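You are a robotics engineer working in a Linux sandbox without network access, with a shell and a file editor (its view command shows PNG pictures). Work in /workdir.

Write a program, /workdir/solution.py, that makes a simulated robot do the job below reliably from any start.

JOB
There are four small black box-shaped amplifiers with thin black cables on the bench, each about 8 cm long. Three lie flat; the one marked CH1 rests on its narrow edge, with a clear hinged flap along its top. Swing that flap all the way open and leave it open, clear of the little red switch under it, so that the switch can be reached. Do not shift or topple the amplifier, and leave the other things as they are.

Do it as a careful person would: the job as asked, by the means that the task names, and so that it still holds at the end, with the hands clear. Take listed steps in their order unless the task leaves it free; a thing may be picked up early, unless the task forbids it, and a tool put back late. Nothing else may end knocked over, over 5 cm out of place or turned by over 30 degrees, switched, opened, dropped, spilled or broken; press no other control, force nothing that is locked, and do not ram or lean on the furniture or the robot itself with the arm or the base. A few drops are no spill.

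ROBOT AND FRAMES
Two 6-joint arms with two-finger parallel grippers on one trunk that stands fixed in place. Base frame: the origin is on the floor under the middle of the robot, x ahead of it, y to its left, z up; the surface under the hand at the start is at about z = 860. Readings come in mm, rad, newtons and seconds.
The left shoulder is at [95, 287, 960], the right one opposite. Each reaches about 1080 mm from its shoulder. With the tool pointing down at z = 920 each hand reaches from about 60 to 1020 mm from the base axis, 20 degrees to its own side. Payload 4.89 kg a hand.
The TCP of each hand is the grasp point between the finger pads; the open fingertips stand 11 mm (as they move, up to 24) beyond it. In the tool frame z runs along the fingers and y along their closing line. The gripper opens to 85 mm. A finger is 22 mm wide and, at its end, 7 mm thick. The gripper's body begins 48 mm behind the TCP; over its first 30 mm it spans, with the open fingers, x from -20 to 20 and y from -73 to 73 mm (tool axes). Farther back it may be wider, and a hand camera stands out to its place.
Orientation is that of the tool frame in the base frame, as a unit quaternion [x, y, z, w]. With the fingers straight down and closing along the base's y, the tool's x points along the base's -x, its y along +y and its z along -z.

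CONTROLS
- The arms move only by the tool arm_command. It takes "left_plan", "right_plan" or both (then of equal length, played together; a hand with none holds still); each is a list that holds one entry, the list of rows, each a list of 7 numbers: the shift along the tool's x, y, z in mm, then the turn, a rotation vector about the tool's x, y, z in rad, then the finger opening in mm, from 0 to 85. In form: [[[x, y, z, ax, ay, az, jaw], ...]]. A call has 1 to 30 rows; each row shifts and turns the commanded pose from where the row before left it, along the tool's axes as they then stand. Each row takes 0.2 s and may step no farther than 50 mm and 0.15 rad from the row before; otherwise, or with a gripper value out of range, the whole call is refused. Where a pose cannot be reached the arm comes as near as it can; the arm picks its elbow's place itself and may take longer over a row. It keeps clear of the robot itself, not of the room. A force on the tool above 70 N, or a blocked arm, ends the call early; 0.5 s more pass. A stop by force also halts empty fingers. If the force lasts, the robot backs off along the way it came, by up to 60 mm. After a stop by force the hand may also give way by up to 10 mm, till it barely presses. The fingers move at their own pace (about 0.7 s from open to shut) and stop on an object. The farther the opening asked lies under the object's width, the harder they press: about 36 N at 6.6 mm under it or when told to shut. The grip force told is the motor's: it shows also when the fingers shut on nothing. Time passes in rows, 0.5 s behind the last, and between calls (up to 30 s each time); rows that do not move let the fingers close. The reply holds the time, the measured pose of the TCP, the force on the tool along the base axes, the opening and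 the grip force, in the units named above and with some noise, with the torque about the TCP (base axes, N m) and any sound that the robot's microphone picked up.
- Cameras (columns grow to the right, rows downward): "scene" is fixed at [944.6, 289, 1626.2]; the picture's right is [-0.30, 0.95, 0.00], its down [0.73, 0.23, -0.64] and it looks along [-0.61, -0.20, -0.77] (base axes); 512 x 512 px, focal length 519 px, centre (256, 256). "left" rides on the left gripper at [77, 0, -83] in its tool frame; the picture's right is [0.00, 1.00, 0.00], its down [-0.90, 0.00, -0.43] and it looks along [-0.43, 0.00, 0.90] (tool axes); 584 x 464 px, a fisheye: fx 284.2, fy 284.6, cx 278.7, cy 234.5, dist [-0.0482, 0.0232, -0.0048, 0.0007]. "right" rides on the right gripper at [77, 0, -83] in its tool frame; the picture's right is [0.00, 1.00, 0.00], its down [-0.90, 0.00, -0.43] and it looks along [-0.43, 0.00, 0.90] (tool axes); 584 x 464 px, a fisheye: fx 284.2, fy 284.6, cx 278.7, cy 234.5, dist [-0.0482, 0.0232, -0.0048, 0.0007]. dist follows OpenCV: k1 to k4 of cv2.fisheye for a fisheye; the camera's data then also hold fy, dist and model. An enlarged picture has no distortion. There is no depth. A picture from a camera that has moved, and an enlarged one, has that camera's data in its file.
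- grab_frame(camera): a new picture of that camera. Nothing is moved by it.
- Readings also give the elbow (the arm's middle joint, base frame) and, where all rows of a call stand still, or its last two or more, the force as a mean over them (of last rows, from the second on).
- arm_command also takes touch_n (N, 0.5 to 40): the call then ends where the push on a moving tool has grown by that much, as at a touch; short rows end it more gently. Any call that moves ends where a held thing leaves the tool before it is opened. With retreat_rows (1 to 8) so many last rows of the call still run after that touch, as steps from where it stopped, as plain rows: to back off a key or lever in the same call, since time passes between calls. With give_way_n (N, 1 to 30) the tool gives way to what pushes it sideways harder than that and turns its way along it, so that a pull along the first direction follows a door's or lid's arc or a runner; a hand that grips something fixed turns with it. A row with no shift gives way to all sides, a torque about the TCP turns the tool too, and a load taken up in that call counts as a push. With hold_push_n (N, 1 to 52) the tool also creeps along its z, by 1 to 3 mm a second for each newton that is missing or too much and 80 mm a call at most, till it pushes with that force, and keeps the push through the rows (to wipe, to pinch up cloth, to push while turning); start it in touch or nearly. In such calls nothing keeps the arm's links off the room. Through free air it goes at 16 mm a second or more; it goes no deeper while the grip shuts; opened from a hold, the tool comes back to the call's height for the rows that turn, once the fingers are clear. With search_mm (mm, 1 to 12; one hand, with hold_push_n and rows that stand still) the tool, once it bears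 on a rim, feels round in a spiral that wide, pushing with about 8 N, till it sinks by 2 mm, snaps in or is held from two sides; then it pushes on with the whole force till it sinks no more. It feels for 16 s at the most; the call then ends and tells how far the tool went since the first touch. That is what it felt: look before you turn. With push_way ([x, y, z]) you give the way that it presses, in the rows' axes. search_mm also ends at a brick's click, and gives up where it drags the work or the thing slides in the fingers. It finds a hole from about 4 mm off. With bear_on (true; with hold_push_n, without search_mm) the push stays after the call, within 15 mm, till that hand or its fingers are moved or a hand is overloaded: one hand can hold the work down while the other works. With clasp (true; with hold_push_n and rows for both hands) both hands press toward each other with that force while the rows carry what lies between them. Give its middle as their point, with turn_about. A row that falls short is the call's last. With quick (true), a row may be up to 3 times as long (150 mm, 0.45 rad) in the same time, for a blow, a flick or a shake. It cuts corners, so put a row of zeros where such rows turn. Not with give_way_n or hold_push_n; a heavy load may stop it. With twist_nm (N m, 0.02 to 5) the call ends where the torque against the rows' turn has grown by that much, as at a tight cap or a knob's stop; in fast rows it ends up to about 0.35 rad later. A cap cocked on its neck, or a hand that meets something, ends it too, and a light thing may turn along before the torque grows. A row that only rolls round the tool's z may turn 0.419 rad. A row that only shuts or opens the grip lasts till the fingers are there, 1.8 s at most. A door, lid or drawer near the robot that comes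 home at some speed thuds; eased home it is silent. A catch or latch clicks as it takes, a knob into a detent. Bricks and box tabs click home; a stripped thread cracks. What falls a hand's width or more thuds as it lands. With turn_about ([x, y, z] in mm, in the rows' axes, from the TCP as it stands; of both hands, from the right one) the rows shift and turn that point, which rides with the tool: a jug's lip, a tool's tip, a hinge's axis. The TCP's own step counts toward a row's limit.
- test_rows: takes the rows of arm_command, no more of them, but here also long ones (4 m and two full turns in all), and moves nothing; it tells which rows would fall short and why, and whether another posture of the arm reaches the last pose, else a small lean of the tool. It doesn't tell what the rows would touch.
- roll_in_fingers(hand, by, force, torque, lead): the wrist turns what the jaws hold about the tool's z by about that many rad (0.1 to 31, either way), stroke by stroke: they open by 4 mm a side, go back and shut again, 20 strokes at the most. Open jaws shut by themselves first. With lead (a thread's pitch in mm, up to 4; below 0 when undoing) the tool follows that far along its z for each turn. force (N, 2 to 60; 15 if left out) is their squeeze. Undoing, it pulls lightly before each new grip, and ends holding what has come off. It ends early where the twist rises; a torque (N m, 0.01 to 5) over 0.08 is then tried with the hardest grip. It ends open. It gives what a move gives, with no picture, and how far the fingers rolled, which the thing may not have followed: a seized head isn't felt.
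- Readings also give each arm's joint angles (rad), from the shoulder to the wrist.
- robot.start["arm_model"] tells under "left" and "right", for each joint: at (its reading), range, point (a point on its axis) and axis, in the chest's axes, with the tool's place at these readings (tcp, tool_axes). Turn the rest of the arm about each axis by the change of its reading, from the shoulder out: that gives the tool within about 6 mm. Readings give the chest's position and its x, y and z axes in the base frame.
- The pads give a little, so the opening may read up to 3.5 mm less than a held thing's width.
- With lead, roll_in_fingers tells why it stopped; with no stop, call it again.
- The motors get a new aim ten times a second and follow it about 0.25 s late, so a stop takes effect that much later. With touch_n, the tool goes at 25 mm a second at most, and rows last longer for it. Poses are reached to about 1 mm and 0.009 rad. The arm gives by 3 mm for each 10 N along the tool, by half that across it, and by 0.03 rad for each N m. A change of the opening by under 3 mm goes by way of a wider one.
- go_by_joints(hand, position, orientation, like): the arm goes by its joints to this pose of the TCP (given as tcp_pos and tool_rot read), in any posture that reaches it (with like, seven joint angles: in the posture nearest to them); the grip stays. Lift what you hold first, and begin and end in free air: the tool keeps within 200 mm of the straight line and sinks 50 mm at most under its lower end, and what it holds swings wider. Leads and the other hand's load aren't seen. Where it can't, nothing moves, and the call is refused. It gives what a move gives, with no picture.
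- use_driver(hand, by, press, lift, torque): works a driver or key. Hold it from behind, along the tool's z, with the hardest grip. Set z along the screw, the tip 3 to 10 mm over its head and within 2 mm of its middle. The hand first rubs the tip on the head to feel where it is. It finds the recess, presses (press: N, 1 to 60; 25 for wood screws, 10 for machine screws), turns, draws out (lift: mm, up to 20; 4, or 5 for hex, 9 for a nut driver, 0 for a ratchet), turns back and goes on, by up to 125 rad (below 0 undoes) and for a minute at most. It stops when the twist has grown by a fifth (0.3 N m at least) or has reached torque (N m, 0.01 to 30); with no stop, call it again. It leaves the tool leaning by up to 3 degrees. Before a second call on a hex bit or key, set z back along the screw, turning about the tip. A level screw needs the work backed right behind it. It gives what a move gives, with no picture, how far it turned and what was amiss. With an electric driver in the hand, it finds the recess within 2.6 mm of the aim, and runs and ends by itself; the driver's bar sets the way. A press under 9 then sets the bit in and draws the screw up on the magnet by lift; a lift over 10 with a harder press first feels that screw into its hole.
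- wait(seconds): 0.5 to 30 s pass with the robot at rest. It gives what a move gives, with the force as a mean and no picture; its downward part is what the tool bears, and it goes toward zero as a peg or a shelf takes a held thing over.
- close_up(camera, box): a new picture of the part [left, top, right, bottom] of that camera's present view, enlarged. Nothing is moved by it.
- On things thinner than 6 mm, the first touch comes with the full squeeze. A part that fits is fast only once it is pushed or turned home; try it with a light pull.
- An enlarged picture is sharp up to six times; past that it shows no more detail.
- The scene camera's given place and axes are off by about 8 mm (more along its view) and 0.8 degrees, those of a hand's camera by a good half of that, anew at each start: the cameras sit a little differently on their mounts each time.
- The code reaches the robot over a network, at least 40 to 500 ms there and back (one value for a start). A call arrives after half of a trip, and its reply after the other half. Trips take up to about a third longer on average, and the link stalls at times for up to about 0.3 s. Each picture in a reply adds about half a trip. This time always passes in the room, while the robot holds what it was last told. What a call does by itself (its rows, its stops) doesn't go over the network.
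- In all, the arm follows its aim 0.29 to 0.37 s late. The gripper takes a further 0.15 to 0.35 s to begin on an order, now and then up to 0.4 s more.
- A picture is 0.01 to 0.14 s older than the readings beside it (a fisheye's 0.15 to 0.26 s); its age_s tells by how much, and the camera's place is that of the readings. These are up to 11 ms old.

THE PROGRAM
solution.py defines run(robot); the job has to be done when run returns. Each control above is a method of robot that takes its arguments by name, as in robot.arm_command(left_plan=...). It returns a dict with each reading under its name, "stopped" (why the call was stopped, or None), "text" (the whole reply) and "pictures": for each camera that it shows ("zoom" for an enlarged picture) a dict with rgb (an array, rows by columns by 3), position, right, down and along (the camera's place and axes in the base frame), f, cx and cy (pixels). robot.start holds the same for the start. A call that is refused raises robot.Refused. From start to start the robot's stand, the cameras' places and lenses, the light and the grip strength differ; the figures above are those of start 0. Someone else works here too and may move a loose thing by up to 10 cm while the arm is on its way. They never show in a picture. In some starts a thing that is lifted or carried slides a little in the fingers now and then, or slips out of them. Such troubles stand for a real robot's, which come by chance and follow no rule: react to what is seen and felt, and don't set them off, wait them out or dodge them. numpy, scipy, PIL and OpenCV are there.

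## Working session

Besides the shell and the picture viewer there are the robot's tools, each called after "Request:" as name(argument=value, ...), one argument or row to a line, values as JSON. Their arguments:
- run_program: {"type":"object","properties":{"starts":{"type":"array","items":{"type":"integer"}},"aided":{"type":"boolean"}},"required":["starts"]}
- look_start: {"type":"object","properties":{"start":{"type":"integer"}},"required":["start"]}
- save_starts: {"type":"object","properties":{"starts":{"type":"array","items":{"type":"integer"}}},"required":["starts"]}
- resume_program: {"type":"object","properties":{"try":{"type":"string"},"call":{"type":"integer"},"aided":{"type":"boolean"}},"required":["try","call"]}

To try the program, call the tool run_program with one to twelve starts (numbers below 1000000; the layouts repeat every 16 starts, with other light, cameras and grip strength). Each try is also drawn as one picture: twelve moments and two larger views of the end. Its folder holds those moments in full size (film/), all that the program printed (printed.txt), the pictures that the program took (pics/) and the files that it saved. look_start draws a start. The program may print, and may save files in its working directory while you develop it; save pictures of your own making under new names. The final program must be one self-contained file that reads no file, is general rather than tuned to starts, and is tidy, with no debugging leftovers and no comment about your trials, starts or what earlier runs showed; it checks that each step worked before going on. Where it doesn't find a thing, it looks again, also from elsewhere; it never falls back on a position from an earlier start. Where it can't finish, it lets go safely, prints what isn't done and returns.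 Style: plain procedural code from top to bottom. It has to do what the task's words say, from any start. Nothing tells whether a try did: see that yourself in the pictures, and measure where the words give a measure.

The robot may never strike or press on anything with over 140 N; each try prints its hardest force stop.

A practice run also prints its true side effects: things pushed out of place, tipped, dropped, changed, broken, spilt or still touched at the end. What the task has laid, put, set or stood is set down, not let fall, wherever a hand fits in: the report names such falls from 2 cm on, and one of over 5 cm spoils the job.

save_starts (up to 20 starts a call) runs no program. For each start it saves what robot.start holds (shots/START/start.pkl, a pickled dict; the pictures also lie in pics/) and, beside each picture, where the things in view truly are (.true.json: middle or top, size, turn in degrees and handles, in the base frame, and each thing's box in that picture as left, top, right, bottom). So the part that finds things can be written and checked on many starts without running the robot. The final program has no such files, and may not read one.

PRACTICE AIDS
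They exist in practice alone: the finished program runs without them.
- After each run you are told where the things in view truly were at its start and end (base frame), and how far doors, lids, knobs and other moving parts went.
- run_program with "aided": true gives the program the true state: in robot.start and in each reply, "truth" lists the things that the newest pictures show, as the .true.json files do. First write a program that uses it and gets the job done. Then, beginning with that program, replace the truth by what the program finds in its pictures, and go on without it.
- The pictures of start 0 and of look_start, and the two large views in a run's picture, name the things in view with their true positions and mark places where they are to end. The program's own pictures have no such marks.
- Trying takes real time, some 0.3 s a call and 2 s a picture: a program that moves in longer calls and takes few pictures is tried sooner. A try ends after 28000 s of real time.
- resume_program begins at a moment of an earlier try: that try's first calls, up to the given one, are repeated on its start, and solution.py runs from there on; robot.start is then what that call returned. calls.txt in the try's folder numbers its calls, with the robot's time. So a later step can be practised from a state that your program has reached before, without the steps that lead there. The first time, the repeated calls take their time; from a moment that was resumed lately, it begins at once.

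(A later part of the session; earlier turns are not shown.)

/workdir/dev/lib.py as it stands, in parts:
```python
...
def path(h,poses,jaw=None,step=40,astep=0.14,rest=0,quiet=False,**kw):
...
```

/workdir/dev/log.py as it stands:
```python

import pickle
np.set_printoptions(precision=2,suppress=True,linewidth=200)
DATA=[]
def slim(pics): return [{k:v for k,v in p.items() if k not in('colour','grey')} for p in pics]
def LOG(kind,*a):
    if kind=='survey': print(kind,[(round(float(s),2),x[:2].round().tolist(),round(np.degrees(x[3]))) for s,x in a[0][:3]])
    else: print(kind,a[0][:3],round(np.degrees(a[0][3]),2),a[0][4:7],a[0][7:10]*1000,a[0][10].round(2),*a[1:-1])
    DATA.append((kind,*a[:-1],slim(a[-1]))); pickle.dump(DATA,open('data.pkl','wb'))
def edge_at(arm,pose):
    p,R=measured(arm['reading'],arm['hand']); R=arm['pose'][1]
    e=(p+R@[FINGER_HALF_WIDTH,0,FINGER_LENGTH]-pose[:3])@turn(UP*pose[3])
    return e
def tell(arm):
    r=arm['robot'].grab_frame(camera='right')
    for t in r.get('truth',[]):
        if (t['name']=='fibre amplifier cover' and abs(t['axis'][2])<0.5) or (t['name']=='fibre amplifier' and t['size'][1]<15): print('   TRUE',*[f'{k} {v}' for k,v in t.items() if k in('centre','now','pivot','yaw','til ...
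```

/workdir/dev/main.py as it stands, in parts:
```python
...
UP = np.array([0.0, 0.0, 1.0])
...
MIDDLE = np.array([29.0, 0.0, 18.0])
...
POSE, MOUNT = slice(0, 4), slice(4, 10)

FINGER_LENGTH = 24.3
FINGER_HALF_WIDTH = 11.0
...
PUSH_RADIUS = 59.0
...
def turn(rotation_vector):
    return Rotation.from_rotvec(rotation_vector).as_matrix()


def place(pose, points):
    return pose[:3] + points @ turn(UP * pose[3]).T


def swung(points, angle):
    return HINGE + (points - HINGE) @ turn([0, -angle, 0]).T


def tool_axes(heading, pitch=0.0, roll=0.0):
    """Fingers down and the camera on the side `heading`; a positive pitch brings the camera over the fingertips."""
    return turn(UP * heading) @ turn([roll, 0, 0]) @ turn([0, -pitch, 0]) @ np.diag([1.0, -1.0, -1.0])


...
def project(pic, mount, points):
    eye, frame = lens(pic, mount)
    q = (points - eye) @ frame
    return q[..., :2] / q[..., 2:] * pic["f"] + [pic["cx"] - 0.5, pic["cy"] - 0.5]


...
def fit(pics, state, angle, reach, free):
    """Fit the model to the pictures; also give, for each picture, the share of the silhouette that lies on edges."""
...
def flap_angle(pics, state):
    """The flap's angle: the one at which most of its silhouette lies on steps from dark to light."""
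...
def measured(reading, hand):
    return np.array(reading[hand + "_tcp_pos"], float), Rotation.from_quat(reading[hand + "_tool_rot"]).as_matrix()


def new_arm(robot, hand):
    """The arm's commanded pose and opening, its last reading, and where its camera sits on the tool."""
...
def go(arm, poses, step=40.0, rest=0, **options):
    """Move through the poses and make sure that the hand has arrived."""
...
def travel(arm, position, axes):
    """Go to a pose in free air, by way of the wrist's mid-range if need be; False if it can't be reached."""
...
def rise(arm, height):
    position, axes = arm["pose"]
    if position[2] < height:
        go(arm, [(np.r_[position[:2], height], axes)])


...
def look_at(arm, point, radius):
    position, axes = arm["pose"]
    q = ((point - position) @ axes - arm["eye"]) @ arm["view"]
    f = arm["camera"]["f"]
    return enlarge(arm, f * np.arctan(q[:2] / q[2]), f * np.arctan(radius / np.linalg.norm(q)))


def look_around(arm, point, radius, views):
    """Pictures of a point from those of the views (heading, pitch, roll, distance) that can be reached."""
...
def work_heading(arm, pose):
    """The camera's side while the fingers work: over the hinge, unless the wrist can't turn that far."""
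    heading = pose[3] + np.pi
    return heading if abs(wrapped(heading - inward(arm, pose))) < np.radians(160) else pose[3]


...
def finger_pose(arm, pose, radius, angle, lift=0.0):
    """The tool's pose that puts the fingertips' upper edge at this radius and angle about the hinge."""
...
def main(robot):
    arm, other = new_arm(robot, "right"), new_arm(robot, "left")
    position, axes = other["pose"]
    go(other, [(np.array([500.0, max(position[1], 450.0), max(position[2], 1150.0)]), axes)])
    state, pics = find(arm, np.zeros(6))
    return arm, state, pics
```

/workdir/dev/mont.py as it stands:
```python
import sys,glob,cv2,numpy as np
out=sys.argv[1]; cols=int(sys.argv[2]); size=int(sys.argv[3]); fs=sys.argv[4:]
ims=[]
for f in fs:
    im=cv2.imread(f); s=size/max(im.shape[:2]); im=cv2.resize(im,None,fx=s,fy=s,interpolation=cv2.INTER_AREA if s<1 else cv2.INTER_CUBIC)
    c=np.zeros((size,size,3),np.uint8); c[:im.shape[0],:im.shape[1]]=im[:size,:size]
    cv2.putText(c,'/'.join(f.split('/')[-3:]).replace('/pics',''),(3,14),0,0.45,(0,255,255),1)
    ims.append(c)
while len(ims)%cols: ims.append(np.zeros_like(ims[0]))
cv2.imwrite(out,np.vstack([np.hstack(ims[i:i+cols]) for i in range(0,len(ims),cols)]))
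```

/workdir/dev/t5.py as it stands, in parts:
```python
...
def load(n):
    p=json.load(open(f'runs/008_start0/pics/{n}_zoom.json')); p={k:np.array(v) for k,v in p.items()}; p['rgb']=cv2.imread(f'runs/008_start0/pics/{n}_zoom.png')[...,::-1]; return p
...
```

View /workdir/pics/a.png

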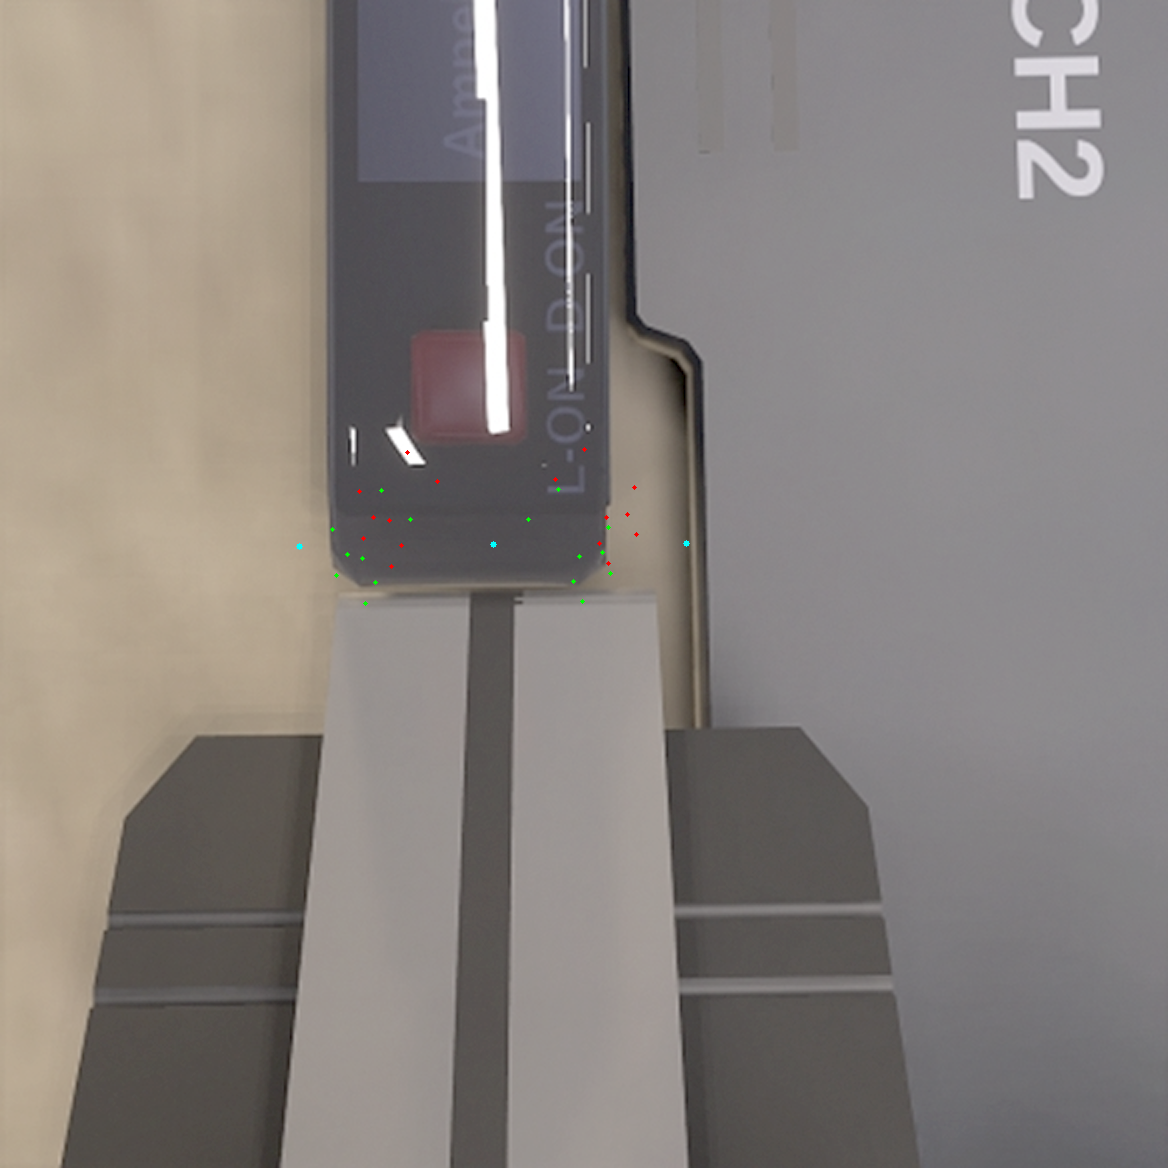

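```bash
cd /workdir; grep -n "touch_n" dev/e[1-6].py | cut -c1-220; grep -l "touch" runs/*/printed.txt; for f in runs/00[1-4]*/printed.txt; do echo $f; head -20 $f | cut -c1-200; done
```

```text
dev/e2.py:24:        move('right',[470,10,875],R,jaw,step=1,touch_n=2)
dev/e3.py:10:    move('right',st.cmd['right'][0]-Z*10,step=3,touch_n=3); settle('right',g,R)
runs/002_start0/printed.txt
<class 'list'> [{'name': 'fibre amplifier cover', 'centre': [567.0, 66.0, 888.0], 'handles': [[559.0, 37.0, 888.0]], 'moves': 'turns', 'axis': [-0.97, 0.26, 0.0], 'pivot': [576.0, 99.0, 886.0], 'now':
right t 2.9 aim [593.7  70.  964.9] err [-0.6 -0.8 -0.8] aerr 0.005 F [-0.4, 1.1, -0.1] w 85.5 0.0 None
clock: 2.9
left_tcp_pos: [627.2, 431.1, 1090.7]
left_tool_rot: [0.0, 1.0, 0.0, 0.0]
left_contact_force: [0.7, 0.4, 0.8]
left_moment: [-0.01, 0.01, 0.03]
left_grip_width: 85.5
left_gripper_force: 0.0
left_joint angles: [-0.258, 0.147, 0.0, 1.545, 1.693, 1.571, -0.258]
left_elbow: [121.7, 428.9, 1381.2]
right_tcp_pos: [593.1, 69.2, 964.1]
right_tool_rot: [-0.001, 0.985, -0.002, -0.171]
right_contact_force: [-0.4, 1.1, -0.1]
right_moment: [-0.01, -0.04, -0.05]
right_grip_width: 85.5
right_gripper_force: 0.0
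right_joint angles: [0.503, 0.752, 0.0, 0.942, 1.389, 1.412, 0.476]
right_elbow: [312.9, -275.5, 1272.0]
right joints allow a turn about the tool's z of: [2.443, -3.491]
runs/003_start0/printed.txt
right -1 right hand would fall short: row 8, 9, 10 (row 8: joint 3 at its end (1 is at the shoulder); short by 4.0 mm and 0.052 rad; no clear posture reaches the last pose from here)
right 1 right hand would fall short: row 8, 9, 10 (row 8: joint 3 at its end (1 is at the shoulder); short by 4.0 mm and 0.052 rad; no clear posture reaches the last pose from here)
left -1 left hand would fall short: row 2, 3, 4 (row 2: the arm would meet the other arm; short by 101.0 mm and 0.646 rad; another posture of the arm reaches the last pose)
left 1 left hand would fall short: row 2, 3, 4 (row 2: the arm would meet the other arm; short by 101.0 mm and 0.646 rad; another posture of the arm reaches the last pose)
right t 4.1 aim [470.  10. 895.] err [ 0.4  0.5 -0.1] aerr 0.006 F [-0.3, 1.1, -0.3] w 0.0 27.4 None
right t 7.4 aim [470.  10. 875.] err [ 0.1 -0.7  8.8] aerr 0.003 F [-1.0, 0.2, 0.8] w 0.0 27.2 stopped in row 13 (right hand): the force on the tool changed by as much as was asked; the commanded pose
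[470.1, 9.3, 883.8] [1.2, 0.7, 0.2]
right t 9.9 aim [470.  10. 900.] err [-0.5  0.6 -0.6] aerr 0.004 F [0.2, -0.1, -0.3] w 0.0 26.8 None
right t 11.5 aim [470.  10. 895.] err [-0.3  0.6 -0.6] aerr 0.004 F [-0.6, 0.6, -0.2] w 10.3 0.0 None
right t 14.7 aim [470.  10. 875.] err [-0.3  0.7  9.4] aerr 0.004 F [0.8, 0.4, 0.3] w 10.3 0.1 stopped in row 13 (right hand): the force on the tool changed by as much as was asked; the commanded pose
[469.7, 10.7, 884.4] [0.8, 0.7, -0.2]
right t 17.2 aim [470.  10. 900.] err [ 0.5 -0.1 -0.6] aerr 0.009 F [0.4, 0.8, -0.7] w 10.3 0.0 None
right t 18.8 aim [470.  10. 895.] err [ 0.3 -0.1 -0.5] aerr 0.003 F [-0.1, -0.5, -0.2] w 20.1 0.1 None
right t 22.0 aim [470.  10. 875.] err [0.5 0.2 9.2] aerr 0.003 F [0.0, -0.7, -0.1] w 20.1 0.1 stopped in row 13 (right hand): the force on the tool changed by as much as was asked; the commanded pose 
[470.5, 10.3, 884.3] [0.2, -0.5, 0.7]
right t 24.5 aim [470.  10. 900.] err [-0.8 -0.4 -0.2] aerr 0.013 F [0.4, -0.5, 0.2] w 20.1 0.0 None
clock: 24.5
left_tcp_pos: [627.3, 431.3, 1090.6]
left_tool_rot: [0.0, 1.0, 0.0, 0.0]
left_contact_force: [-0.2, -0.9, 0.1]
runs/004_start0/printed.txt
right t 3.5 aim [561.8  46.3 970.8] err [0.  0.8 0.6] aerr 0.003 F [-0.5, 1.2, -0.1] w 22.3 0.1 None
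right t 4.6 aim [561.8  46.3 920.8] err [-0.1 -0.3  0.3] aerr 0.001 F [-0.7, 0.3, 0.2] w 22.3 0.1 None
right t 5.5 aim [561.8  46.5 920.5] err [-0.2 -0.   0.1] aerr 0.003 F [0.6, -0.8, -1.2] w 22.3 0.2 None
right t 6.3 aim [562.   46.3 920.7] err [-0.4  0.2 -0.1] aerr 0.005 F [-0.1, 0.0, -0.2] w 22.3 0.1 None
right t 7.2 aim [562.2  46.1 920.9] err [-0.6  0.4 -0.3] aerr 0.007 F [0.1, -0.3, 0.4] w 22.3 0.0 None
settled [-0.16  0.23 -0.2 ] [ 0.0012 -0.0016  0.0008]
right t 9.1 aim [562.2  46.1 910.9] err [ 0.  -0.5  0.1] aerr 0.007 F [-0.2, -0.5, -0.3] w 22.3 0.0 None
right t 9.9 aim [561.7  46.8 910.7] err [-0.1  0.1 -0.4] aerr 0.006 F [0.6, 1.2, 0.7] w 22.3 0.3 None
right t 10.8 aim [561.9  46.1 911.2] err [ 0.   0.7 -0.1] aerr 0.006 F [0.0, 1.1, 0.1] w 22.3 0.0 None
right t 11.7 aim [561.8  45.6 910.9] err [-0.6 -0.4  0. ] aerr 0.002 F [-0.4, -0.2, 0.2] w 22.3 0.1 None
settled [-0.56 -1.07  0.1 ] [-0.0016 -0.0012 -0.0036]
   TRUE {'centre': [567.0, 66.0, 888.0], 'axis': [-0.97, 0.26, 0.0], 'pivot': [576.0, 99.0, 886.0], 'now': -0.0}
   TRUE {'centre': [569.0, 72.0, 872.0], 'yaw': 75.0, 'tilt': 0, 'foot_top_z': [860.0, 885.0]}
right t 14.1 aim [561.8  45.6 910.9] err [-0.6 -0.3  0.1] aerr 0.002 F [-0.5, -0.2, -0.6] w 16.5 0.1 None
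right t 15.6 aim [561.8  45.6 910.9] err [-0.6 -0.3  0.1] aerr 0.002 F [-0.2, 0.3, 0.5] w 12.1 0.1 None
right t 17.0 aim [561.8  45.6 910.9] err [-0.6 -0.3  0.1] aerr 0.002 F [-0.2, 0.4, 0.2] w 9.6 3.1 None
   TRUE {'centre': [567.0, 67.0, 888.0], 'axis': [-0.97, 0.26, -0.01], 'pivot': [576.0, 99.0, 886.0], 'now': -0.0}
   TRUE {'centre': [569.0, 72.0, 873.0], 'yaw': 75.0, 'tilt': 1, 'foot_top_z': [860.0, 885.0]}
right arc t 19.4 err [-0.2 -0.1  0.1] [ 0.001 -0.004  0.002] F [0.0, 0.6, 0.0] [-0.02, -0.01, 0.0] w 9.6 4.2 None []
   TRUE {'centre': [568.0, 68.0, 894.0], 'axis': [-0.96, 0.27, 0.05], 'pivot': [576.0, 100.0, 887.0], 'now': 9.5}
```

```bash
cd /workdir; cat > dev/e8.py <<'E'
def run(robot):
    arm, other = new_arm(robot, "right"), new_arm(robot, "left")
    arm['jaw']=0.; d=np.radians
    travel(arm,np.array([520.,60,1020]),tool_axes(np.pi))
    p,R=measured(arm['reading'],'right'); out=[]
    pics=look_around(other,p+[0,0,-10],35,[(np.pi/2,-65,0,190),(np.pi/2,-75,0,190),(np.pi/2+0.6,-65,0,190),(np.pi/2-0.6,-65,0,190)])
    r=robot.wait(seconds=0.5)
    own=look_at(arm,p+[0,0,-10],30)
    pickle.dump((measured(r,'right'),slim(pics),slim([own])),open('fing.pkl','wb'))
    travel(other,np.array([500.,450,1150]),tool_axes(np.pi))
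    for lean in (0,30,-30,15,-15):
        R=tool_axes(np.pi/2,d(lean))
        tip=np.array([470.,10,870])
        if not travel(arm,tip+[0,0,20]-R@[0,0,24],R): print(lean,'no'); continue
        go(arm,[(tip+[0,0,2]-R@[0,0,24],R)],rest=2)
        try: go(arm,[(tip-[0,0,14]-R@[0,0,24],R)],step=0.6,touch_n=3)
        except Trouble as e: pass
        p,Rm=measured(arm['reading'],'right'); print(lean,p,arm['reading']['right_contact_force'],Rm[2],arm['reading']['stopped'] and arm['reading']['stopped'][:200])
        r=robot.arm_command(right_plan=[[[0,0,0,0,0,0,0]]*8],hold_push_n=3); p,Rm=measured(r,'right'); print('   ',p,r['right_contact_force'],Rm[2])
        arm['pose']=measured(r,'right'); rise(arm,920)
E
cat dev/main.py dev/log.py dev/e8.py > solution.py
```

```text
(no output)
```

Request:
run_program(
  starts=[0],
  aided=true,
)

```text
start 0: the program ran to its end; ended at 77 s after 48 calls; force stops 0; side effects: none; picture: runs/009_start0/film.png
truly, at the start (base frame, mm): fibre amplifier cover middle [567.0, 66.0, 888.0], turned to -0.0 degrees (shut 0.0, open 110.0); carton lid middle [477.0, -312.0, 972.0], turned to -0.0 degrees (shut 0.0, open 175.0); slot sensor plug middle [705.0, 286.0, 864.0], turned -55.0 degrees; angled pick head middle [626.0, -94.0, 871.0], turned 49.0 degrees; grey cable coil middle [509.0, -98.0, 867.0], turned -10.0 degrees; grey sensor lead middle [570.0, -170.0, 866.0]; angled pick head plunger middle [636.0, -143.0, 873.0], slid to -0.0 (shut 0.0, open 5.0); sprung pick pad middle [628.0, -57.0, 875.0], slid to -0.0 (shut 0.0, open 3.0); black sensor lead middle [729.0, 254.0, 867.0]; grey sensor lead middle [664.0, -102.0, 870.0]; side pick head plunger middle [638.0, -216.0, 872.0], slid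 to -0.0 (shut 0.0, open 5.0); sprung pick pad middle [685.0, -138.0, 876.0], slid to -0.0 (shut 0.0, open 3.0); fibre amplifier cover middle [622.0, -13.0, 874.0], turned to 0.0 degrees (shut 0.0, open 110.0); side pick head middle [675.0, -178.0, 871.0], turned -89.0 degrees; parts carton middle [475.0, -312.0, 916.0], turned 91.0 degrees; fibre amplifier middle [631.0, 1.0, 876.0], turned 124.0 degrees
truly, at the end (base frame, mm): fibre amplifier cover middle [567.0, 66.0, 888.0], turned to -0.0 degrees (shut 0.0, open 110.0); black cable coil middle [520.0, 96.0, 870.0], turned 47.0 degrees; fibre amplifier middle [577.0, 29.0, 865.0], turned 76.0 degrees; fibre amplifier middle [569.0, 72.0, 872.0], turned 75.0 degrees; fibre amplifier cover middle [590.0, 20.0, 865.0], turned to 0.0 degrees (shut 0.0, open 110.0); grey cable coil middle [509.0, -98.0, 867.0], turned -10.0 degrees; black sensor lead middle [603.0, 30.0, 874.0]; cable marker sleeve middle [587.0, 74.0, 863.0], turned 35.0 degrees; black sensor lead middle [568.0, 121.0, 867.0]; black cable coil middle [624.0, 14.0, 867.0], turned -97.0 degrees; black sensor lead middle [610.0, 76.0, 868.0]; fibre amplifier cover middle [622.0, -13.0, 874.0], turned to 0.0 degrees (shut 0.0, open 110.0); fibre amplifier middle [631.0, 1.0, 876.0], turned 124.0 degrees; fibre amplifier middle [613.0, 112.0, 867.0], turned 108.0 degrees; sprung pick pad middle [628.0, -57.0, 875.0], slid to -0.0 (shut 0.0, open 3.0); fibre amplifier cover middle [629.0, 111.0, 868.0], turned to -0.0 degrees (shut 0.0, open 110.0)
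truly, parts that move: fibre amplifier cover turns from 0 (shut) to 110 (open) degrees: -0 at the start, -0 to -0 on the way, -0 at the end; carton lid turns from 0 (shut) to 175 (open) degrees: -0 at the start, -0 to -0 on the way, -0 at the end; angled pick head plunger slides from 0 (shut) to 5 (open) mm: -0 at the start, -0 to -0 on the way, -0 at the end; sprung pick pad slides from 0 (shut) to 3 (open) mm: -0 at the start, -0 to -0 on the way, -0 at the end; side pick head plunger slides from 0 (shut) to 5 (open) mm: -0 at the start, -0 to -0 on the way, -0 at the end; fibre amplifier cover turns from 0 (shut) to 110 (open) degrees: 0 at the start, 0 to 0 on the way, 0 at the end; fibre amplifier cover turns from 0 (shut) to 110 (open) degrees: 0 at the start, 0 to 0 on the way, 0 at the end; fibre amplifier cover turns from 0 (shut) to 110 (open) degrees: -0 at the start, -0 to -0 on the way, -0 at the end
0 [470.    9.7 884. ] [0.4, 0.3, 0.7] [-0. -0. -1.] stopped in row 25 (right hand): the force on the tool changed by as much as was asked; the commanded pose now lies on the row's line, as far along as the tool got
    [469.9   9.7 884. ] [-0.8, -0.3, 2.1] [ 0.  0. -1.]
30 [470.3  -1.3 886.3] [0.1, 0.6, 0.6] [ 0.5   0.   -0.87] stopped in row 11 (right hand): the force on the tool changed by as much as was asked; the commanded pose now lies on the row's line, as far along as the tool got
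    [470.3  -1.3 886.2] [-0.1, -0.1, 1.8] [ 0.5  -0.   -0.86]
-30 [470.4  22.9 886.3] [0.4, -0.5, -0.2] [-0.5  -0.   -0.87] stopped in row 11 (right hand): the force on the tool changed by as much as was asked; the commanded pose now lies on the row's line, as far along as the tool got
    [470.5  22.6 886.3] [-0.4, -0.4, 2.1] [-0.5  -0.   -0.87]
15 [470.1   3.5 885.9] [0.4, 0.0, 1.2] [ 0.25  0.   -0.97] stopped in row 16 (right hand): the force on the tool changed by as much as was asked; the commanded pose now lies on the row's line, as far along as the tool got
    [470.1   3.5 885.8] [0.2, 0.2, 5.0] [ 0.25  0.   -0.97]
-15 [470.1  16.5 885.9] [-0.7, 0.7, -0.5] [-0.25 -0.   -0.97] stopped in row 16 (right hand): the force on the tool changed by as much as was asked; the commanded pose now lies on the row's line, as far along as the tool got
    [470.2  16.3 885.8] [-0.5, -0.2, 3.1] [-0.25 -0.   -0.97]
```

```bash
cd /workdir; cat > dev/t6.py <<'E'
import sys,pickle,json; sys.path.insert(0,'dev')
from main import *
np.set_printoptions(precision=2,suppress=True,linewidth=200)
(p,R),pics,own=pickle.load(open('runs/009_start0/fing.pkl','rb'))
D=pickle.load(open('runs/008_start0/data.pkl','rb')); st=[d for d in D if d[0]=='hover'][0][1]
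ims=[]
for pic,m in [(q,np.zeros(6)) for q in pics]+[(own[0],np.zeros(6)),(own[0],st[MOUNT])]:
    im=np.ascontiguousarray(pic['rgb'][...,::-1]); im=(255*(im/255.)**0.6).astype(np.uint8)
    B=np.array([[x,y,z] for x in(-11,11) for y in(-7,0,7) for z in(24,-13.5)])
    for q in project(pic,m,p+B@R.T): cv2.circle(im,tuple(int(v) for v in q+0.5),2,(0,0,255),-1)
    ims.append(im)
while len(ims)%3: ims.append(ims[0]*0)
cv2.imwrite('pics/a.png',np.vstack([np.hstack(ims[i:i+3]) for i in range(0,len(ims),3)]))
E
python3 dev/t6.py
```

```text
(no output)
```

View /workdir/pics/a.png

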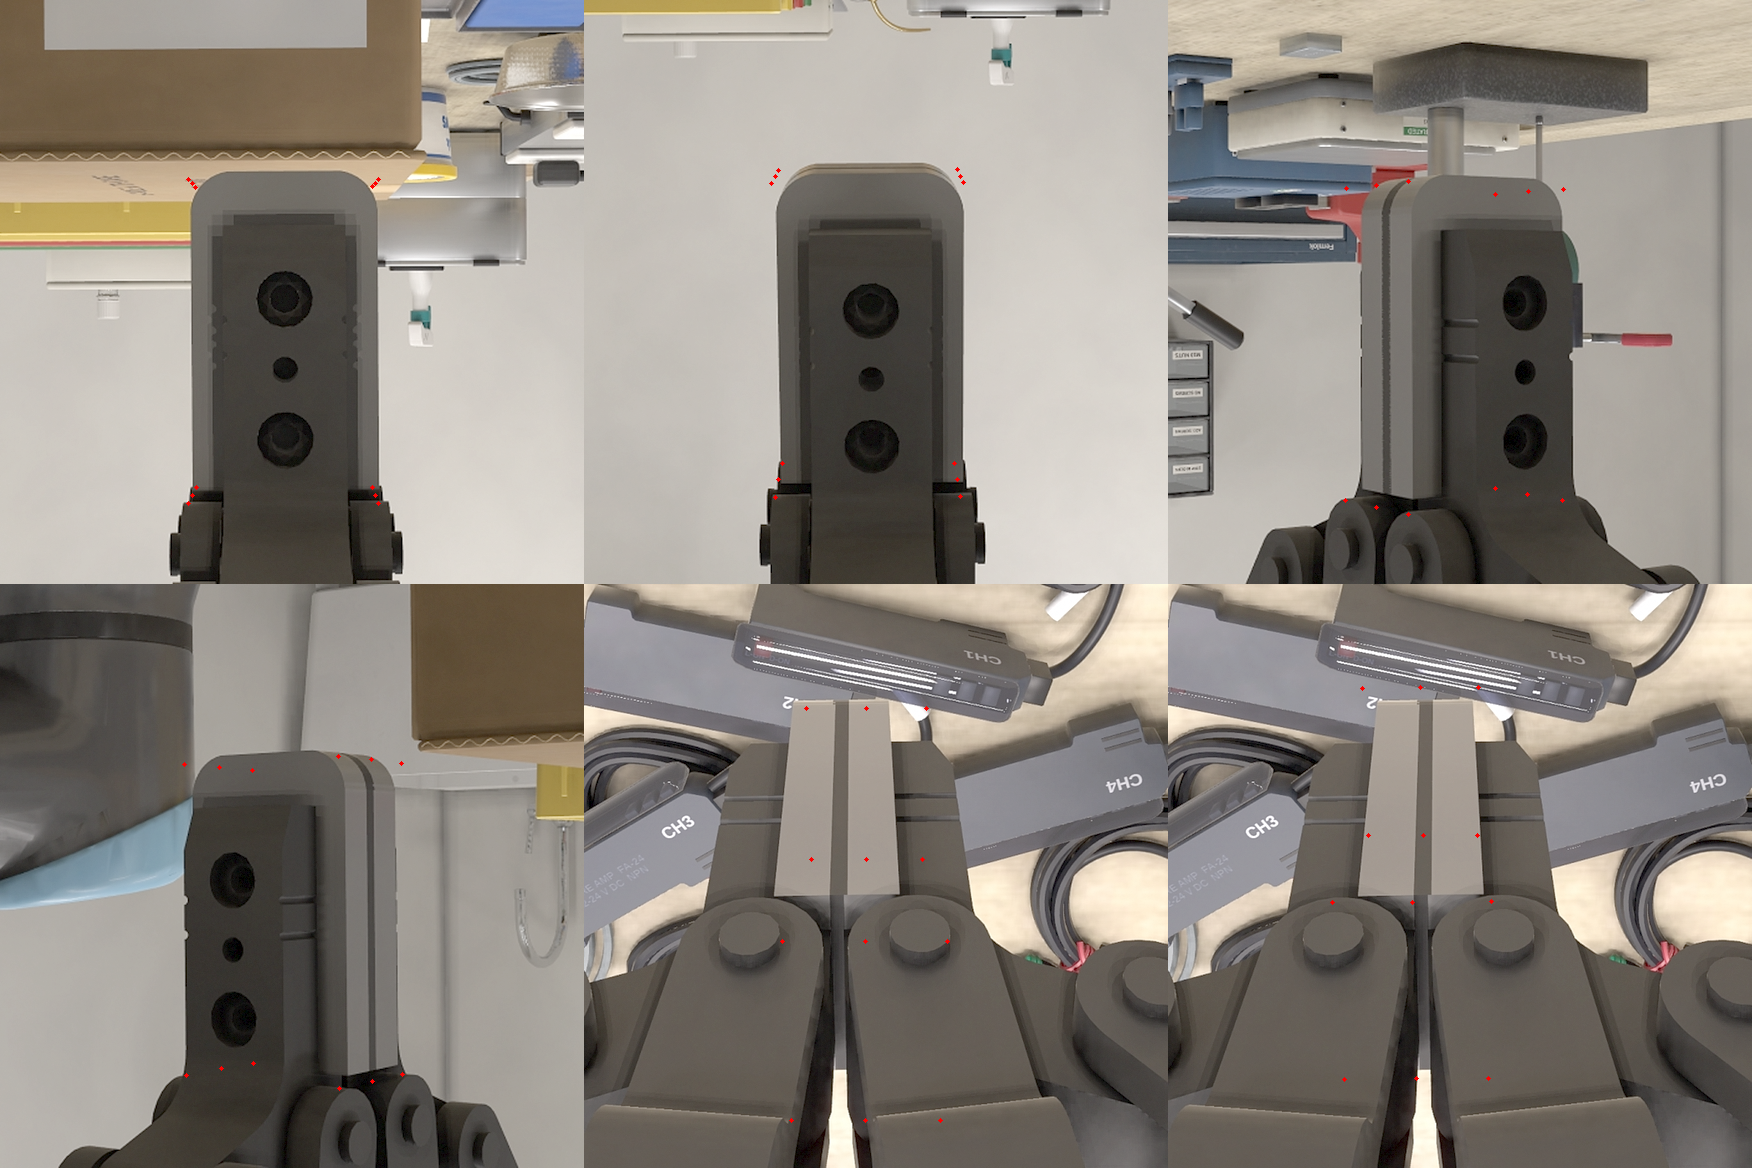

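```bash
cd /workdir; sed -i 's/^FINGER_LENGTH = 24.3/FINGER_LENGTH = 24.0/' dev/main.py
python3 - <<'E'
s=open('/workdir/dev/log.py').read()
s=s.replace("; R=arm['pose'][1]\n","\n")
open('/workdir/dev/log.py','w').write(s)
E
cat > dev/e9.py <<'E'
def run(robot):
    arm,state,pics=main(robot); pose=state[POSE]; d=np.radians
    def F(r,z):
        p,R=finger_pose(arm,pose,r,0); return p+UP*(z-26),R
    arm['jaw']=0.
    travel(arm,*F(72,55))
    pics.append(look_at(arm,place(pose,MIDDLE),55))
    state,sup=fit(pics,state,0.,0,slice(None)); LOG('hover',state,sup,pics[-1:]); pose=state[POSE]
    for z,rs in((16,(67.5,66.5,66,65.5,65,64.5)),(27.5,(69.5,68.5,68,67.5,67,66.5)),(22.4,(68,67,66.5,66,65.5,65))):
        go(arm,[F(72,z)],step=10,rest=2); st=state
        for r in rs:
            go(arm,[F(r,z)],step=1,rest=3)
            pic=look_at(arm,place(pose,MIDDLE),50); st,sup=fit([pic],st,0.,0,[0,1,3])
            sh=(st[:3]-pose[:3])@turn(UP*pose[3]); e=edge_at(arm,pose)
            print(z,r,'E',e,'shift',sh[:2],round(np.degrees(st[3]-pose[3]),2),'rel',round(e[0]-sh[0],2))
        go(arm,[F(72,z)],step=3,rest=2); state=st; pose=state[POSE]
    tell(arm)
E
cat dev/main.py dev/log.py dev/e9.py > solution.py
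```

```text
(no output)
```

Request:
run_program(
  starts=[0],
  aided=true,
)

```text
start 0: the program ran to its end; ended at 76 s after 73 calls; force stops 0; side effects: none; picture: runs/010_start0/film.png
truly, at the start (base frame, mm): fibre amplifier cover middle [567.0, 66.0, 888.0], turned to -0.0 degrees (shut 0.0, open 110.0); carton lid middle [477.0, -312.0, 972.0], turned to -0.0 degrees (shut 0.0, open 175.0); slot sensor plug middle [705.0, 286.0, 864.0], turned -55.0 degrees; angled pick head middle [626.0, -94.0, 871.0], turned 49.0 degrees; grey cable coil middle [509.0, -98.0, 867.0], turned -10.0 degrees; grey sensor lead middle [570.0, -170.0, 866.0]; angled pick head plunger middle [636.0, -143.0, 873.0], slid to -0.0 (shut 0.0, open 5.0); sprung pick pad middle [628.0, -57.0, 875.0], slid to -0.0 (shut 0.0, open 3.0); black sensor lead middle [729.0, 254.0, 867.0]; grey sensor lead middle [664.0, -102.0, 870.0]; side pick head plunger middle [638.0, -216.0, 872.0], slid to -0.0 (shut 0.0, open 5.0); sprung pick pad middle [685.0, -138.0, 876.0], slid to -0.0 (shut 0.0, open 3.0); fibre amplifier cover middle [622.0, -13.0, 874.0], turned to 0.0 degrees (shut 0.0, open 110.0); side pick head middle [675.0, -178.0, 871.0], turned -89.0 degrees; parts carton middle [475.0, -312.0, 916.0], turned 91.0 degrees; fibre amplifier middle [631.0, 1.0, 876.0], turned 124.0 degrees
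truly, at the end (base frame, mm): fibre amplifier cover middle [564.0, 70.0, 888.0], turned to -0.0 degrees (shut 0.0, open 110.0); fibre amplifier middle [579.0, 24.0, 865.0], turned 75.0 degrees; fibre amplifier cover middle [592.0, 14.0, 865.0], turned to -0.0 degrees (shut 0.0, open 110.0); black sensor lead middle [603.0, 30.0, 874.0]; black sensor lead middle [577.0, 62.0, 864.0]; fibre amplifier middle [566.0, 75.0, 872.0], turned 72.0 degrees; black cable coil middle [624.0, 14.0, 867.0], turned -97.0 degrees; fibre amplifier cover middle [622.0, -13.0, 874.0], turned to 0.0 degrees (shut 0.0, open 110.0); cable marker sleeve middle [586.0, 71.0, 863.0], turned 37.0 degrees; fibre amplifier middle [631.0, 1.0, 876.0], turned 124.0 degrees; black sensor lead middle [610.0, 75.0, 868.0]; black cable coil middle [520.0, 96.0, 870.0], turned 49.0 degrees; sprung pick pad middle [628.0, -57.0, 875.0], slid to -0.0 (shut 0.0, open 3.0); black cable hank middle [659.0, 34.0, 865.0], turned -47.0 degrees; grey cable coil middle [509.0, -98.0, 867.0], turned -10.0 degrees; black sensor lead middle [567.0, 123.0, 867.0]
truly, parts that move: fibre amplifier cover turns from 0 (shut) to 110 (open) degrees: -0 at the start, -0 to -0 on the way, -0 at the end; carton lid turns from 0 (shut) to 175 (open) degrees: -0 at the start, -0 to -0 on the way, -0 at the end; angled pick head plunger slides from 0 (shut) to 5 (open) mm: -0 at the start, -0 to -0 on the way, -0 at the end; sprung pick pad slides from 0 (shut) to 3 (open) mm: -0 at the start, -0 to -0 on the way, -0 at the end; side pick head plunger slides from 0 (shut) to 5 (open) mm: -0 at the start, -0 to -0 on the way, -0 at the end; fibre amplifier cover turns from 0 (shut) to 110 (open) degrees: 0 at the start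, 0 to 0 on the way, 0 at the end; fibre amplifier cover turns from 0 (shut) to 110 (open) degrees: 0 at the start, 0 to 0 on the way, 0 at the end; fibre amplifier cover turns from 0 (shut) to 110 (open) degrees: -0 at the start, -0 to -0 on the way, -0 at the end
survey [(0.35, [573.0, 92.0], 258), (0.13, [592.0, 47.0], 258), (0.05, [593.0, 7.0], 312)]
close [575.73  99.15 860.41] 255.94 [ 2.67  2.67 -4.13] [3.89 7.97 0.58] 0.07 [0.53 0.5  0.3  0.84 0.64 0.45]
hover [575.92  99.09 860.34] 255.58 [ 2.88  2.39 -4.05] [2.72 6.94 6.6 ] 0.08 [0.53 0.5  0.29 0.84 0.64 0.44 0.87]
16 67.5 E [67.36  0.05 15.93] shift [-0.04 -1.9 ] 4.32 rel 67.4
16 66.5 E [66.32 -0.32 15.93] shift [-0.07 -1.71] 4.23 rel 66.39
16 66 E [65.85  0.7  15.83] shift [ 0.2  -1.64] 4.23 rel 65.65
16 65.5 E [64.88  0.04 15.83] shift [ 0.01 -1.58] 4.04 rel 64.88
16 65 E [64.88  0.04 15.83] shift [ 0.02 -1.55] 4.01 rel 64.86
16 64.5 E [64.88  0.04 15.83] shift [-0.17 -1.47] 3.97 rel 65.06
27.5 69.5 E [69.27  0.34 27.12] shift [-0.22 -0.29] 0.18 rel 69.49
27.5 68.5 E [68.56 -0.2  27.22] shift [-0.01 -0.17] 0.01 rel 68.57
27.5 68 E [68.56 -0.2  27.22] shift [-0.13 -0.07] -0.07 rel 68.69
27.5 67.5 E [67.01 -0.08 27.22] shift [-0.51 -0.28] 0.11 rel 67.52
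27.5 67 E [67.01 -0.08 27.22] shift [-0.41 -0.31] 0.2 rel 67.42
27.5 66.5 E [67.01 -0.08 27.22] shift [-0.51 -0.26] 0.16 rel 67.52
22.4 68 E [68.25  0.43 23.02] shift [ 0.13 -0.13] 0.1 rel 68.12
22.4 67 E [67.32 -0.04 22.52] shift [ 0.06 -0.  ] 0.04 rel 67.26
22.4 66.5 E [67.32 -0.04 22.52] shift [0.01 0.02] 0.02 rel 67.31
22.4 66 E [65.9   0.51 22.82] shift [-0.74  0.13] 0.19 rel 66.64
22.4 65.5 E [66.    0.53 22.82] shift [-0.69  0.11] 0.29 rel 66.69
22.4 65 E [65.19 -0.03 22.82] shift [-1.28 -0.4 ] 2.49 rel 66.46
   TRUE centre [564.0, 70.0, 888.0] axis [-0.95, 0.31, 0.0] pivot [575.0, 102.0, 886.0] now -0.0
   TRUE centre [566.0, 75.0, 872.0] yaw 72.0 tilt 0
```

```bash
cd /workdir; cat > dev/e10.py <<'E'
def check(arm,state):
    pose=state[POSE]; h=work_heading(arm,pose); arm['jaw']=85.
    pics=look_around(arm,place(pose,np.array([20,0,35.])),75,[(h,15,-25,250),(h,15,25,250),(h,25,0,250)])
    a,s=flap_angle(pics,state); st,sup=fit(pics,state,a,0,POSE)
    LOG('check',st,sup,round(np.degrees(a),1),round(s,2),(st[:3]-pose[:3])@turn(UP*pose[3]),pics); tell(arm)
    return st,a
def grip_pose(arm,pose,tip,lean,swing=0.,lift=0.):
    heading=work_heading(arm,pose); side=np.sign(-np.cos(heading-pose[3]))
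    axes=tool_axes(heading,side*(lean-swing))
    return place(pose,swung(np.array(tip,float),swing))+UP*lift-axes[:,2]*FINGER_LENGTH,axes
def tip_at(arm,pose):
    p,R=measured(arm['reading'],arm['hand']); return (p+R[:,2]*FINGER_LENGTH-pose[:3])@turn(UP*pose[3])
def run(robot):
    arm,state,pics=main(robot); pose=state[POSE]; d=np.radians
    G=lambda s=0,l=0: grip_pose(arm,pose,[55,0,26.5],0.,d(s),l)
    arm['jaw']=22.
    travel(arm,*G(0,30))
    pics.append(look_at(arm,place(pose,MIDDLE),55))
    state,sup=fit(pics,state,0.,0,slice(None)); LOG('hover',state,sup,pics[-1:]); pose=state[POSE]
    go(arm,[G()],step=5,touch_n=5,rest=2); print(tip_at(arm,pose))
    arm['jaw']=8.5; go(arm,[],rest=4); print(tip_at(arm,pose),arm['reading']['right_grip_width'],arm['reading']['right_gripper_force']); tell(arm)
    go(arm,[G(s) for s in np.arange(2,33,2)],rest=1); print(arm['reading']['right_grip_width'],arm['reading']['right_gripper_force']); tell(arm)
    arm['jaw']=22.; go(arm,[],rest=3); tell(arm); go(arm,[G(32,60)])
    state,a=check(arm,state); pose=state[POSE]; a=np.degrees(a)
    F=lambda r,a,l=0: finger_pose(arm,pose,r,d(a),l)
    if a>25:
        arm['jaw']=0.
        travel(arm,*F(75,a-9,60)); go(arm,[F(75,a-9),F(PUSH_RADIUS,a-9)],step=10)
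        for a0,a1 in((a-9,45),(45,60),(60,80),(80,100),(100,108),(108,111)):
            go(arm,[F(PUSH_RADIUS,a) for a in np.linspace(a0,a1,int((a1-a0)/3)+1)[1:]]); print(a1,edge_at(arm,pose)); tell(arm)
        go(arm,[F(PUSH_RADIUS,100),F(PUSH_RADIUS+3,90),F(PUSH_RADIUS+3,90,40)],step=10)
        state,a=check(arm,state)
E
python3 - <<'E'
s=open('/workdir/dev/log.py').read()
i=s.index('def tell')
s=s[:i]+'''def tell(arm):
    r=arm['robot'].grab_frame(camera='right'); out=[]
    for t in r.get('truth',[]):
        if t['name']=='fibre amplifier cover' and abs(t['axis'][2])<0.5: out.append(f"pivot {t['pivot']} axis {t['axis']} now {t['now']}")
        if t['name']=='fibre amplifier' and t['size'][1]<15: out.append(f"tilt {t['tilt']}")
    if out: print('   TRUE',*out)
'''
open('/workdir/dev/log.py','w').write(s)
E
cat dev/main.py dev/log.py dev/e10.py > solution.py
```

```text
(no output)
```

Request:
run_program(
  starts=[0],
  aided=true,
)

```text
start 0: the program ran to its end; ended at 84 s after 74 calls; force stops 0; side effects: none; picture: runs/011_start0/film.png
truly, at the start (base frame, mm): fibre amplifier cover middle [567.0, 66.0, 888.0], turned to -0.0 degrees (shut 0.0, open 110.0); carton lid middle [477.0, -312.0, 972.0], turned to -0.0 degrees (shut 0.0, open 175.0); slot sensor plug middle [705.0, 286.0, 864.0], turned -55.0 degrees; angled pick head middle [626.0, -94.0, 871.0], turned 49.0 degrees; grey cable coil middle [509.0, -98.0, 867.0], turned -10.0 degrees; grey sensor lead middle [570.0, -170.0, 866.0]; angled pick head plunger middle [636.0, -143.0, 873.0], slid to -0.0 (shut 0.0, open 5.0); sprung pick pad middle [628.0, -57.0, 875.0], slid to -0.0 (shut 0.0, open 3.0); black sensor lead middle [729.0, 254.0, 867.0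]; grey sensor lead middle [664.0, -102.0, 870.0]; side pick head plunger middle [638.0, -216.0, 872.0], slid to -0.0 (shut 0.0, open 5.0); sprung pick pad middle [685.0, -138.0, 876.0], slid to -0.0 (shut 0.0, open 3.0); fibre amplifier cover middle [622.0, -13.0, 874.0], turned to 0.0 degrees (shut 0.0, open 110.0); side pick head middle [675.0, -178.0, 871.0], turned -89.0 degrees; parts carton middle [475.0, -312.0, 916.0], turned 91.0 degrees; fibre amplifier middle [631.0, 1.0, 876.0], turned 124.0 degrees
truly, at the end (base frame, mm): fibre amplifier cover middle [579.0, 112.0, 917.0], turned to 110.0 degrees (shut 0.0, open 110.0); fibre amplifier mode switch middle [561.0, 39.0, 886.0], slid to 0.0 (shut 0.0, open 3.0); fibre amplifier middle [569.0, 72.0, 872.0], turned 76.0 degrees; black sensor lead middle [604.0, 30.0, 874.0]; black sensor lead middle [578.0, 65.0, 865.0]; fibre amplifier middle [579.0, 27.0, 865.0], turned 73.0 degrees; black sensor lead middle [611.0, 76.0, 868.0]; fibre amplifier cover middle [592.0, 16.0, 865.0], turned to -0.0 degrees (shut 0.0, open 110.0); cable marker sleeve middle [587.0, 74.0, 863.0], turned 35.0 degrees; fibre amplifier middle [632.0, 1.0, 876.0], turned 124.0 degrees; fibre amplifier cover middle [622.0, -13.0, 874.0], turned to 0.0 degrees (shut 0.0, open 110.0); black cable coil middle [519.0, 96.0, 870.0], turned 48.0 degrees; black cable coil middle [624.0, 14.0, 867.0], turned -98.0 degrees; black sensor lead middle [567.0, 120.0, 867.0]; fibre amplifier middle [612.0, 112.0, 866.0], turned 108.0 degrees; fibre amplifier cover middle [629.0, 112.0, 868.0], turned to -0.0 degrees (shut 0.0, open 110.0)
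truly, parts that move: fibre amplifier cover turns from 0 (shut) to 110 (open) degrees: -0 at the start, -0 to 110 on the way, 110 at the end; carton lid turns from 0 (shut) to 175 (open) degrees: -0 at the start, -0 to -0 on the way, -0 at the end; angled pick head plunger slides from 0 (shut) to 5 (open) mm: -0 at the start, -0 to -0 on the way, -0 at the end; sprung pick pad slides from 0 (shut) to 3 (open) mm: -0 at the start, -0 to -0 on the way, -0 at the end; side pick head plunger slides from 0 (shut) to 5 (open) mm: -0 at the start, -0 to -0 on the way, -0 at the end; fibre amplifier cover turns from 0 (shut) to 110 (open) degrees: 0 at the start, 0 to 0 on the way, 0 at the end; fibre amplifier cover turns from 0 (shut) to 110 (open) degrees: 0 at the start, 0 to 0 on the way, 0 at the end; fibre amplifier cover turns from 0 (shut) to 110 (open) degrees: -0 at the start, -0 to -0 on the way, -0 at the end
survey [(0.35, [573.0, 92.0], 258), (0.13, [592.0, 47.0], 258), (0.05, [593.0, 7.0], 312)]
close [575.78  99.12 860.4 ] 255.87 [ 2.63  2.87 -4.06] [4.69 8.02 1.16] 0.07 [0.53 0.5  0.31 0.85 0.61 0.45]
hover [575.76  99.1  860.43] 255.92 [ 2.5   2.93 -4.07] [4.93 8.65 0.28] 0.06 [0.54 0.5  0.31 0.85 0.62 0.45 0.63]
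[55.4   0.32 26.67]
[54.87 -0.02 26.77] 9.6 2.3
   TRUE pivot [576.0, 99.0, 886.0] axis [-0.97, 0.25, 0.01] now -0.0 tilt 0
9.6 36.1
   TRUE pivot [576.0, 99.0, 886.0] axis [-0.97, 0.24, 0.0] now 31.9 tilt 0
   TRUE pivot [576.0, 99.0, 886.0] axis [-0.97, 0.24, 0.0] now 31.9 tilt 0
check [575.57  98.35 860.56] 256.67 [ 2.5   2.93 -4.07] [4.93 8.65 0.28] 0.06 [0.24 0.66 0.96] 31.0 0.29 [0.78 0.   0.13]
   TRUE pivot [576.0, 99.0, 886.0] axis [-0.97, 0.24, 0.0] now 31.9 tilt 0
45 [41.96 -0.14 67.96]
   TRUE pivot [576.0, 99.0, 886.0] axis [-0.97, 0.24, 0.0] now 47.8 tilt 0
60 [29.57  0.52 77.06]
   TRUE pivot [576.0, 99.0, 886.0] axis [-0.97, 0.24, 0.0] now 60.8 tilt 0
80 [10.4  -0.12 84.06]
   TRUE pivot [576.0, 99.0, 886.0] axis [-0.97, 0.24, 0.0] now 80.4 tilt 0
100 [-10.43   0.6   83.46]
   TRUE pivot [576.0, 99.0, 886.0] axis [-0.97, 0.24, 0.0] now 100.5 tilt 0
108 [-18.54   0.07  82.16]
   TRUE pivot [576.0, 99.0, 886.0] axis [-0.97, 0.24, 0.0] now 108.3 tilt 0
111 [-21.03   0.24  81.06]
   TRUE pivot [576.0, 99.0, 886.0] axis [-0.97, 0.25, 0.0] now 110.0 tilt 1
check [575.57  98.4  859.54] 256.51 [ 2.5   2.93 -4.07] [4.93 8.65 0.28] 0.06 [0.24 0.39 0.6 ] 112.0 0.18 [-0.06 -0.02 -1.02]
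   TRUE pivot [576.0, 99.0, 886.0] axis [-0.97, 0.25, 0.0] now 110.0 tilt 0
```

```bash
cd /workdir; P=runs/011_start0/pics; ls $P | grep png | tr '\n' ' '; python3 dev/mont.py pics/m.png 4 440 $(ls $P/*.png | tail -n +16 | head -9) $(ls $P/*.png | tail -n 4 | head -3)
```

```text
000_left.png 000_right.png 000_scene.png 004_zoom.png 005_zoom.png 006_zoom.png 007_zoom.png 008_zoom.png 009_zoom.png 013_zoom.png 017_zoom.png 021_zoom.png 024_zoom.png 028_zoom.png 031_zoom.png 035_zoom.png 039_right.png 041_right.png 044_right.png 048_zoom.png 052_zoom.png 055_zoom.png 056_right.png 063_right.png 065_right.png 067_right.png 070_right.png 072_right.png 074_right.png 079_zoom.png 083_zoom.png 086_zoom.png 087_right.png 
```

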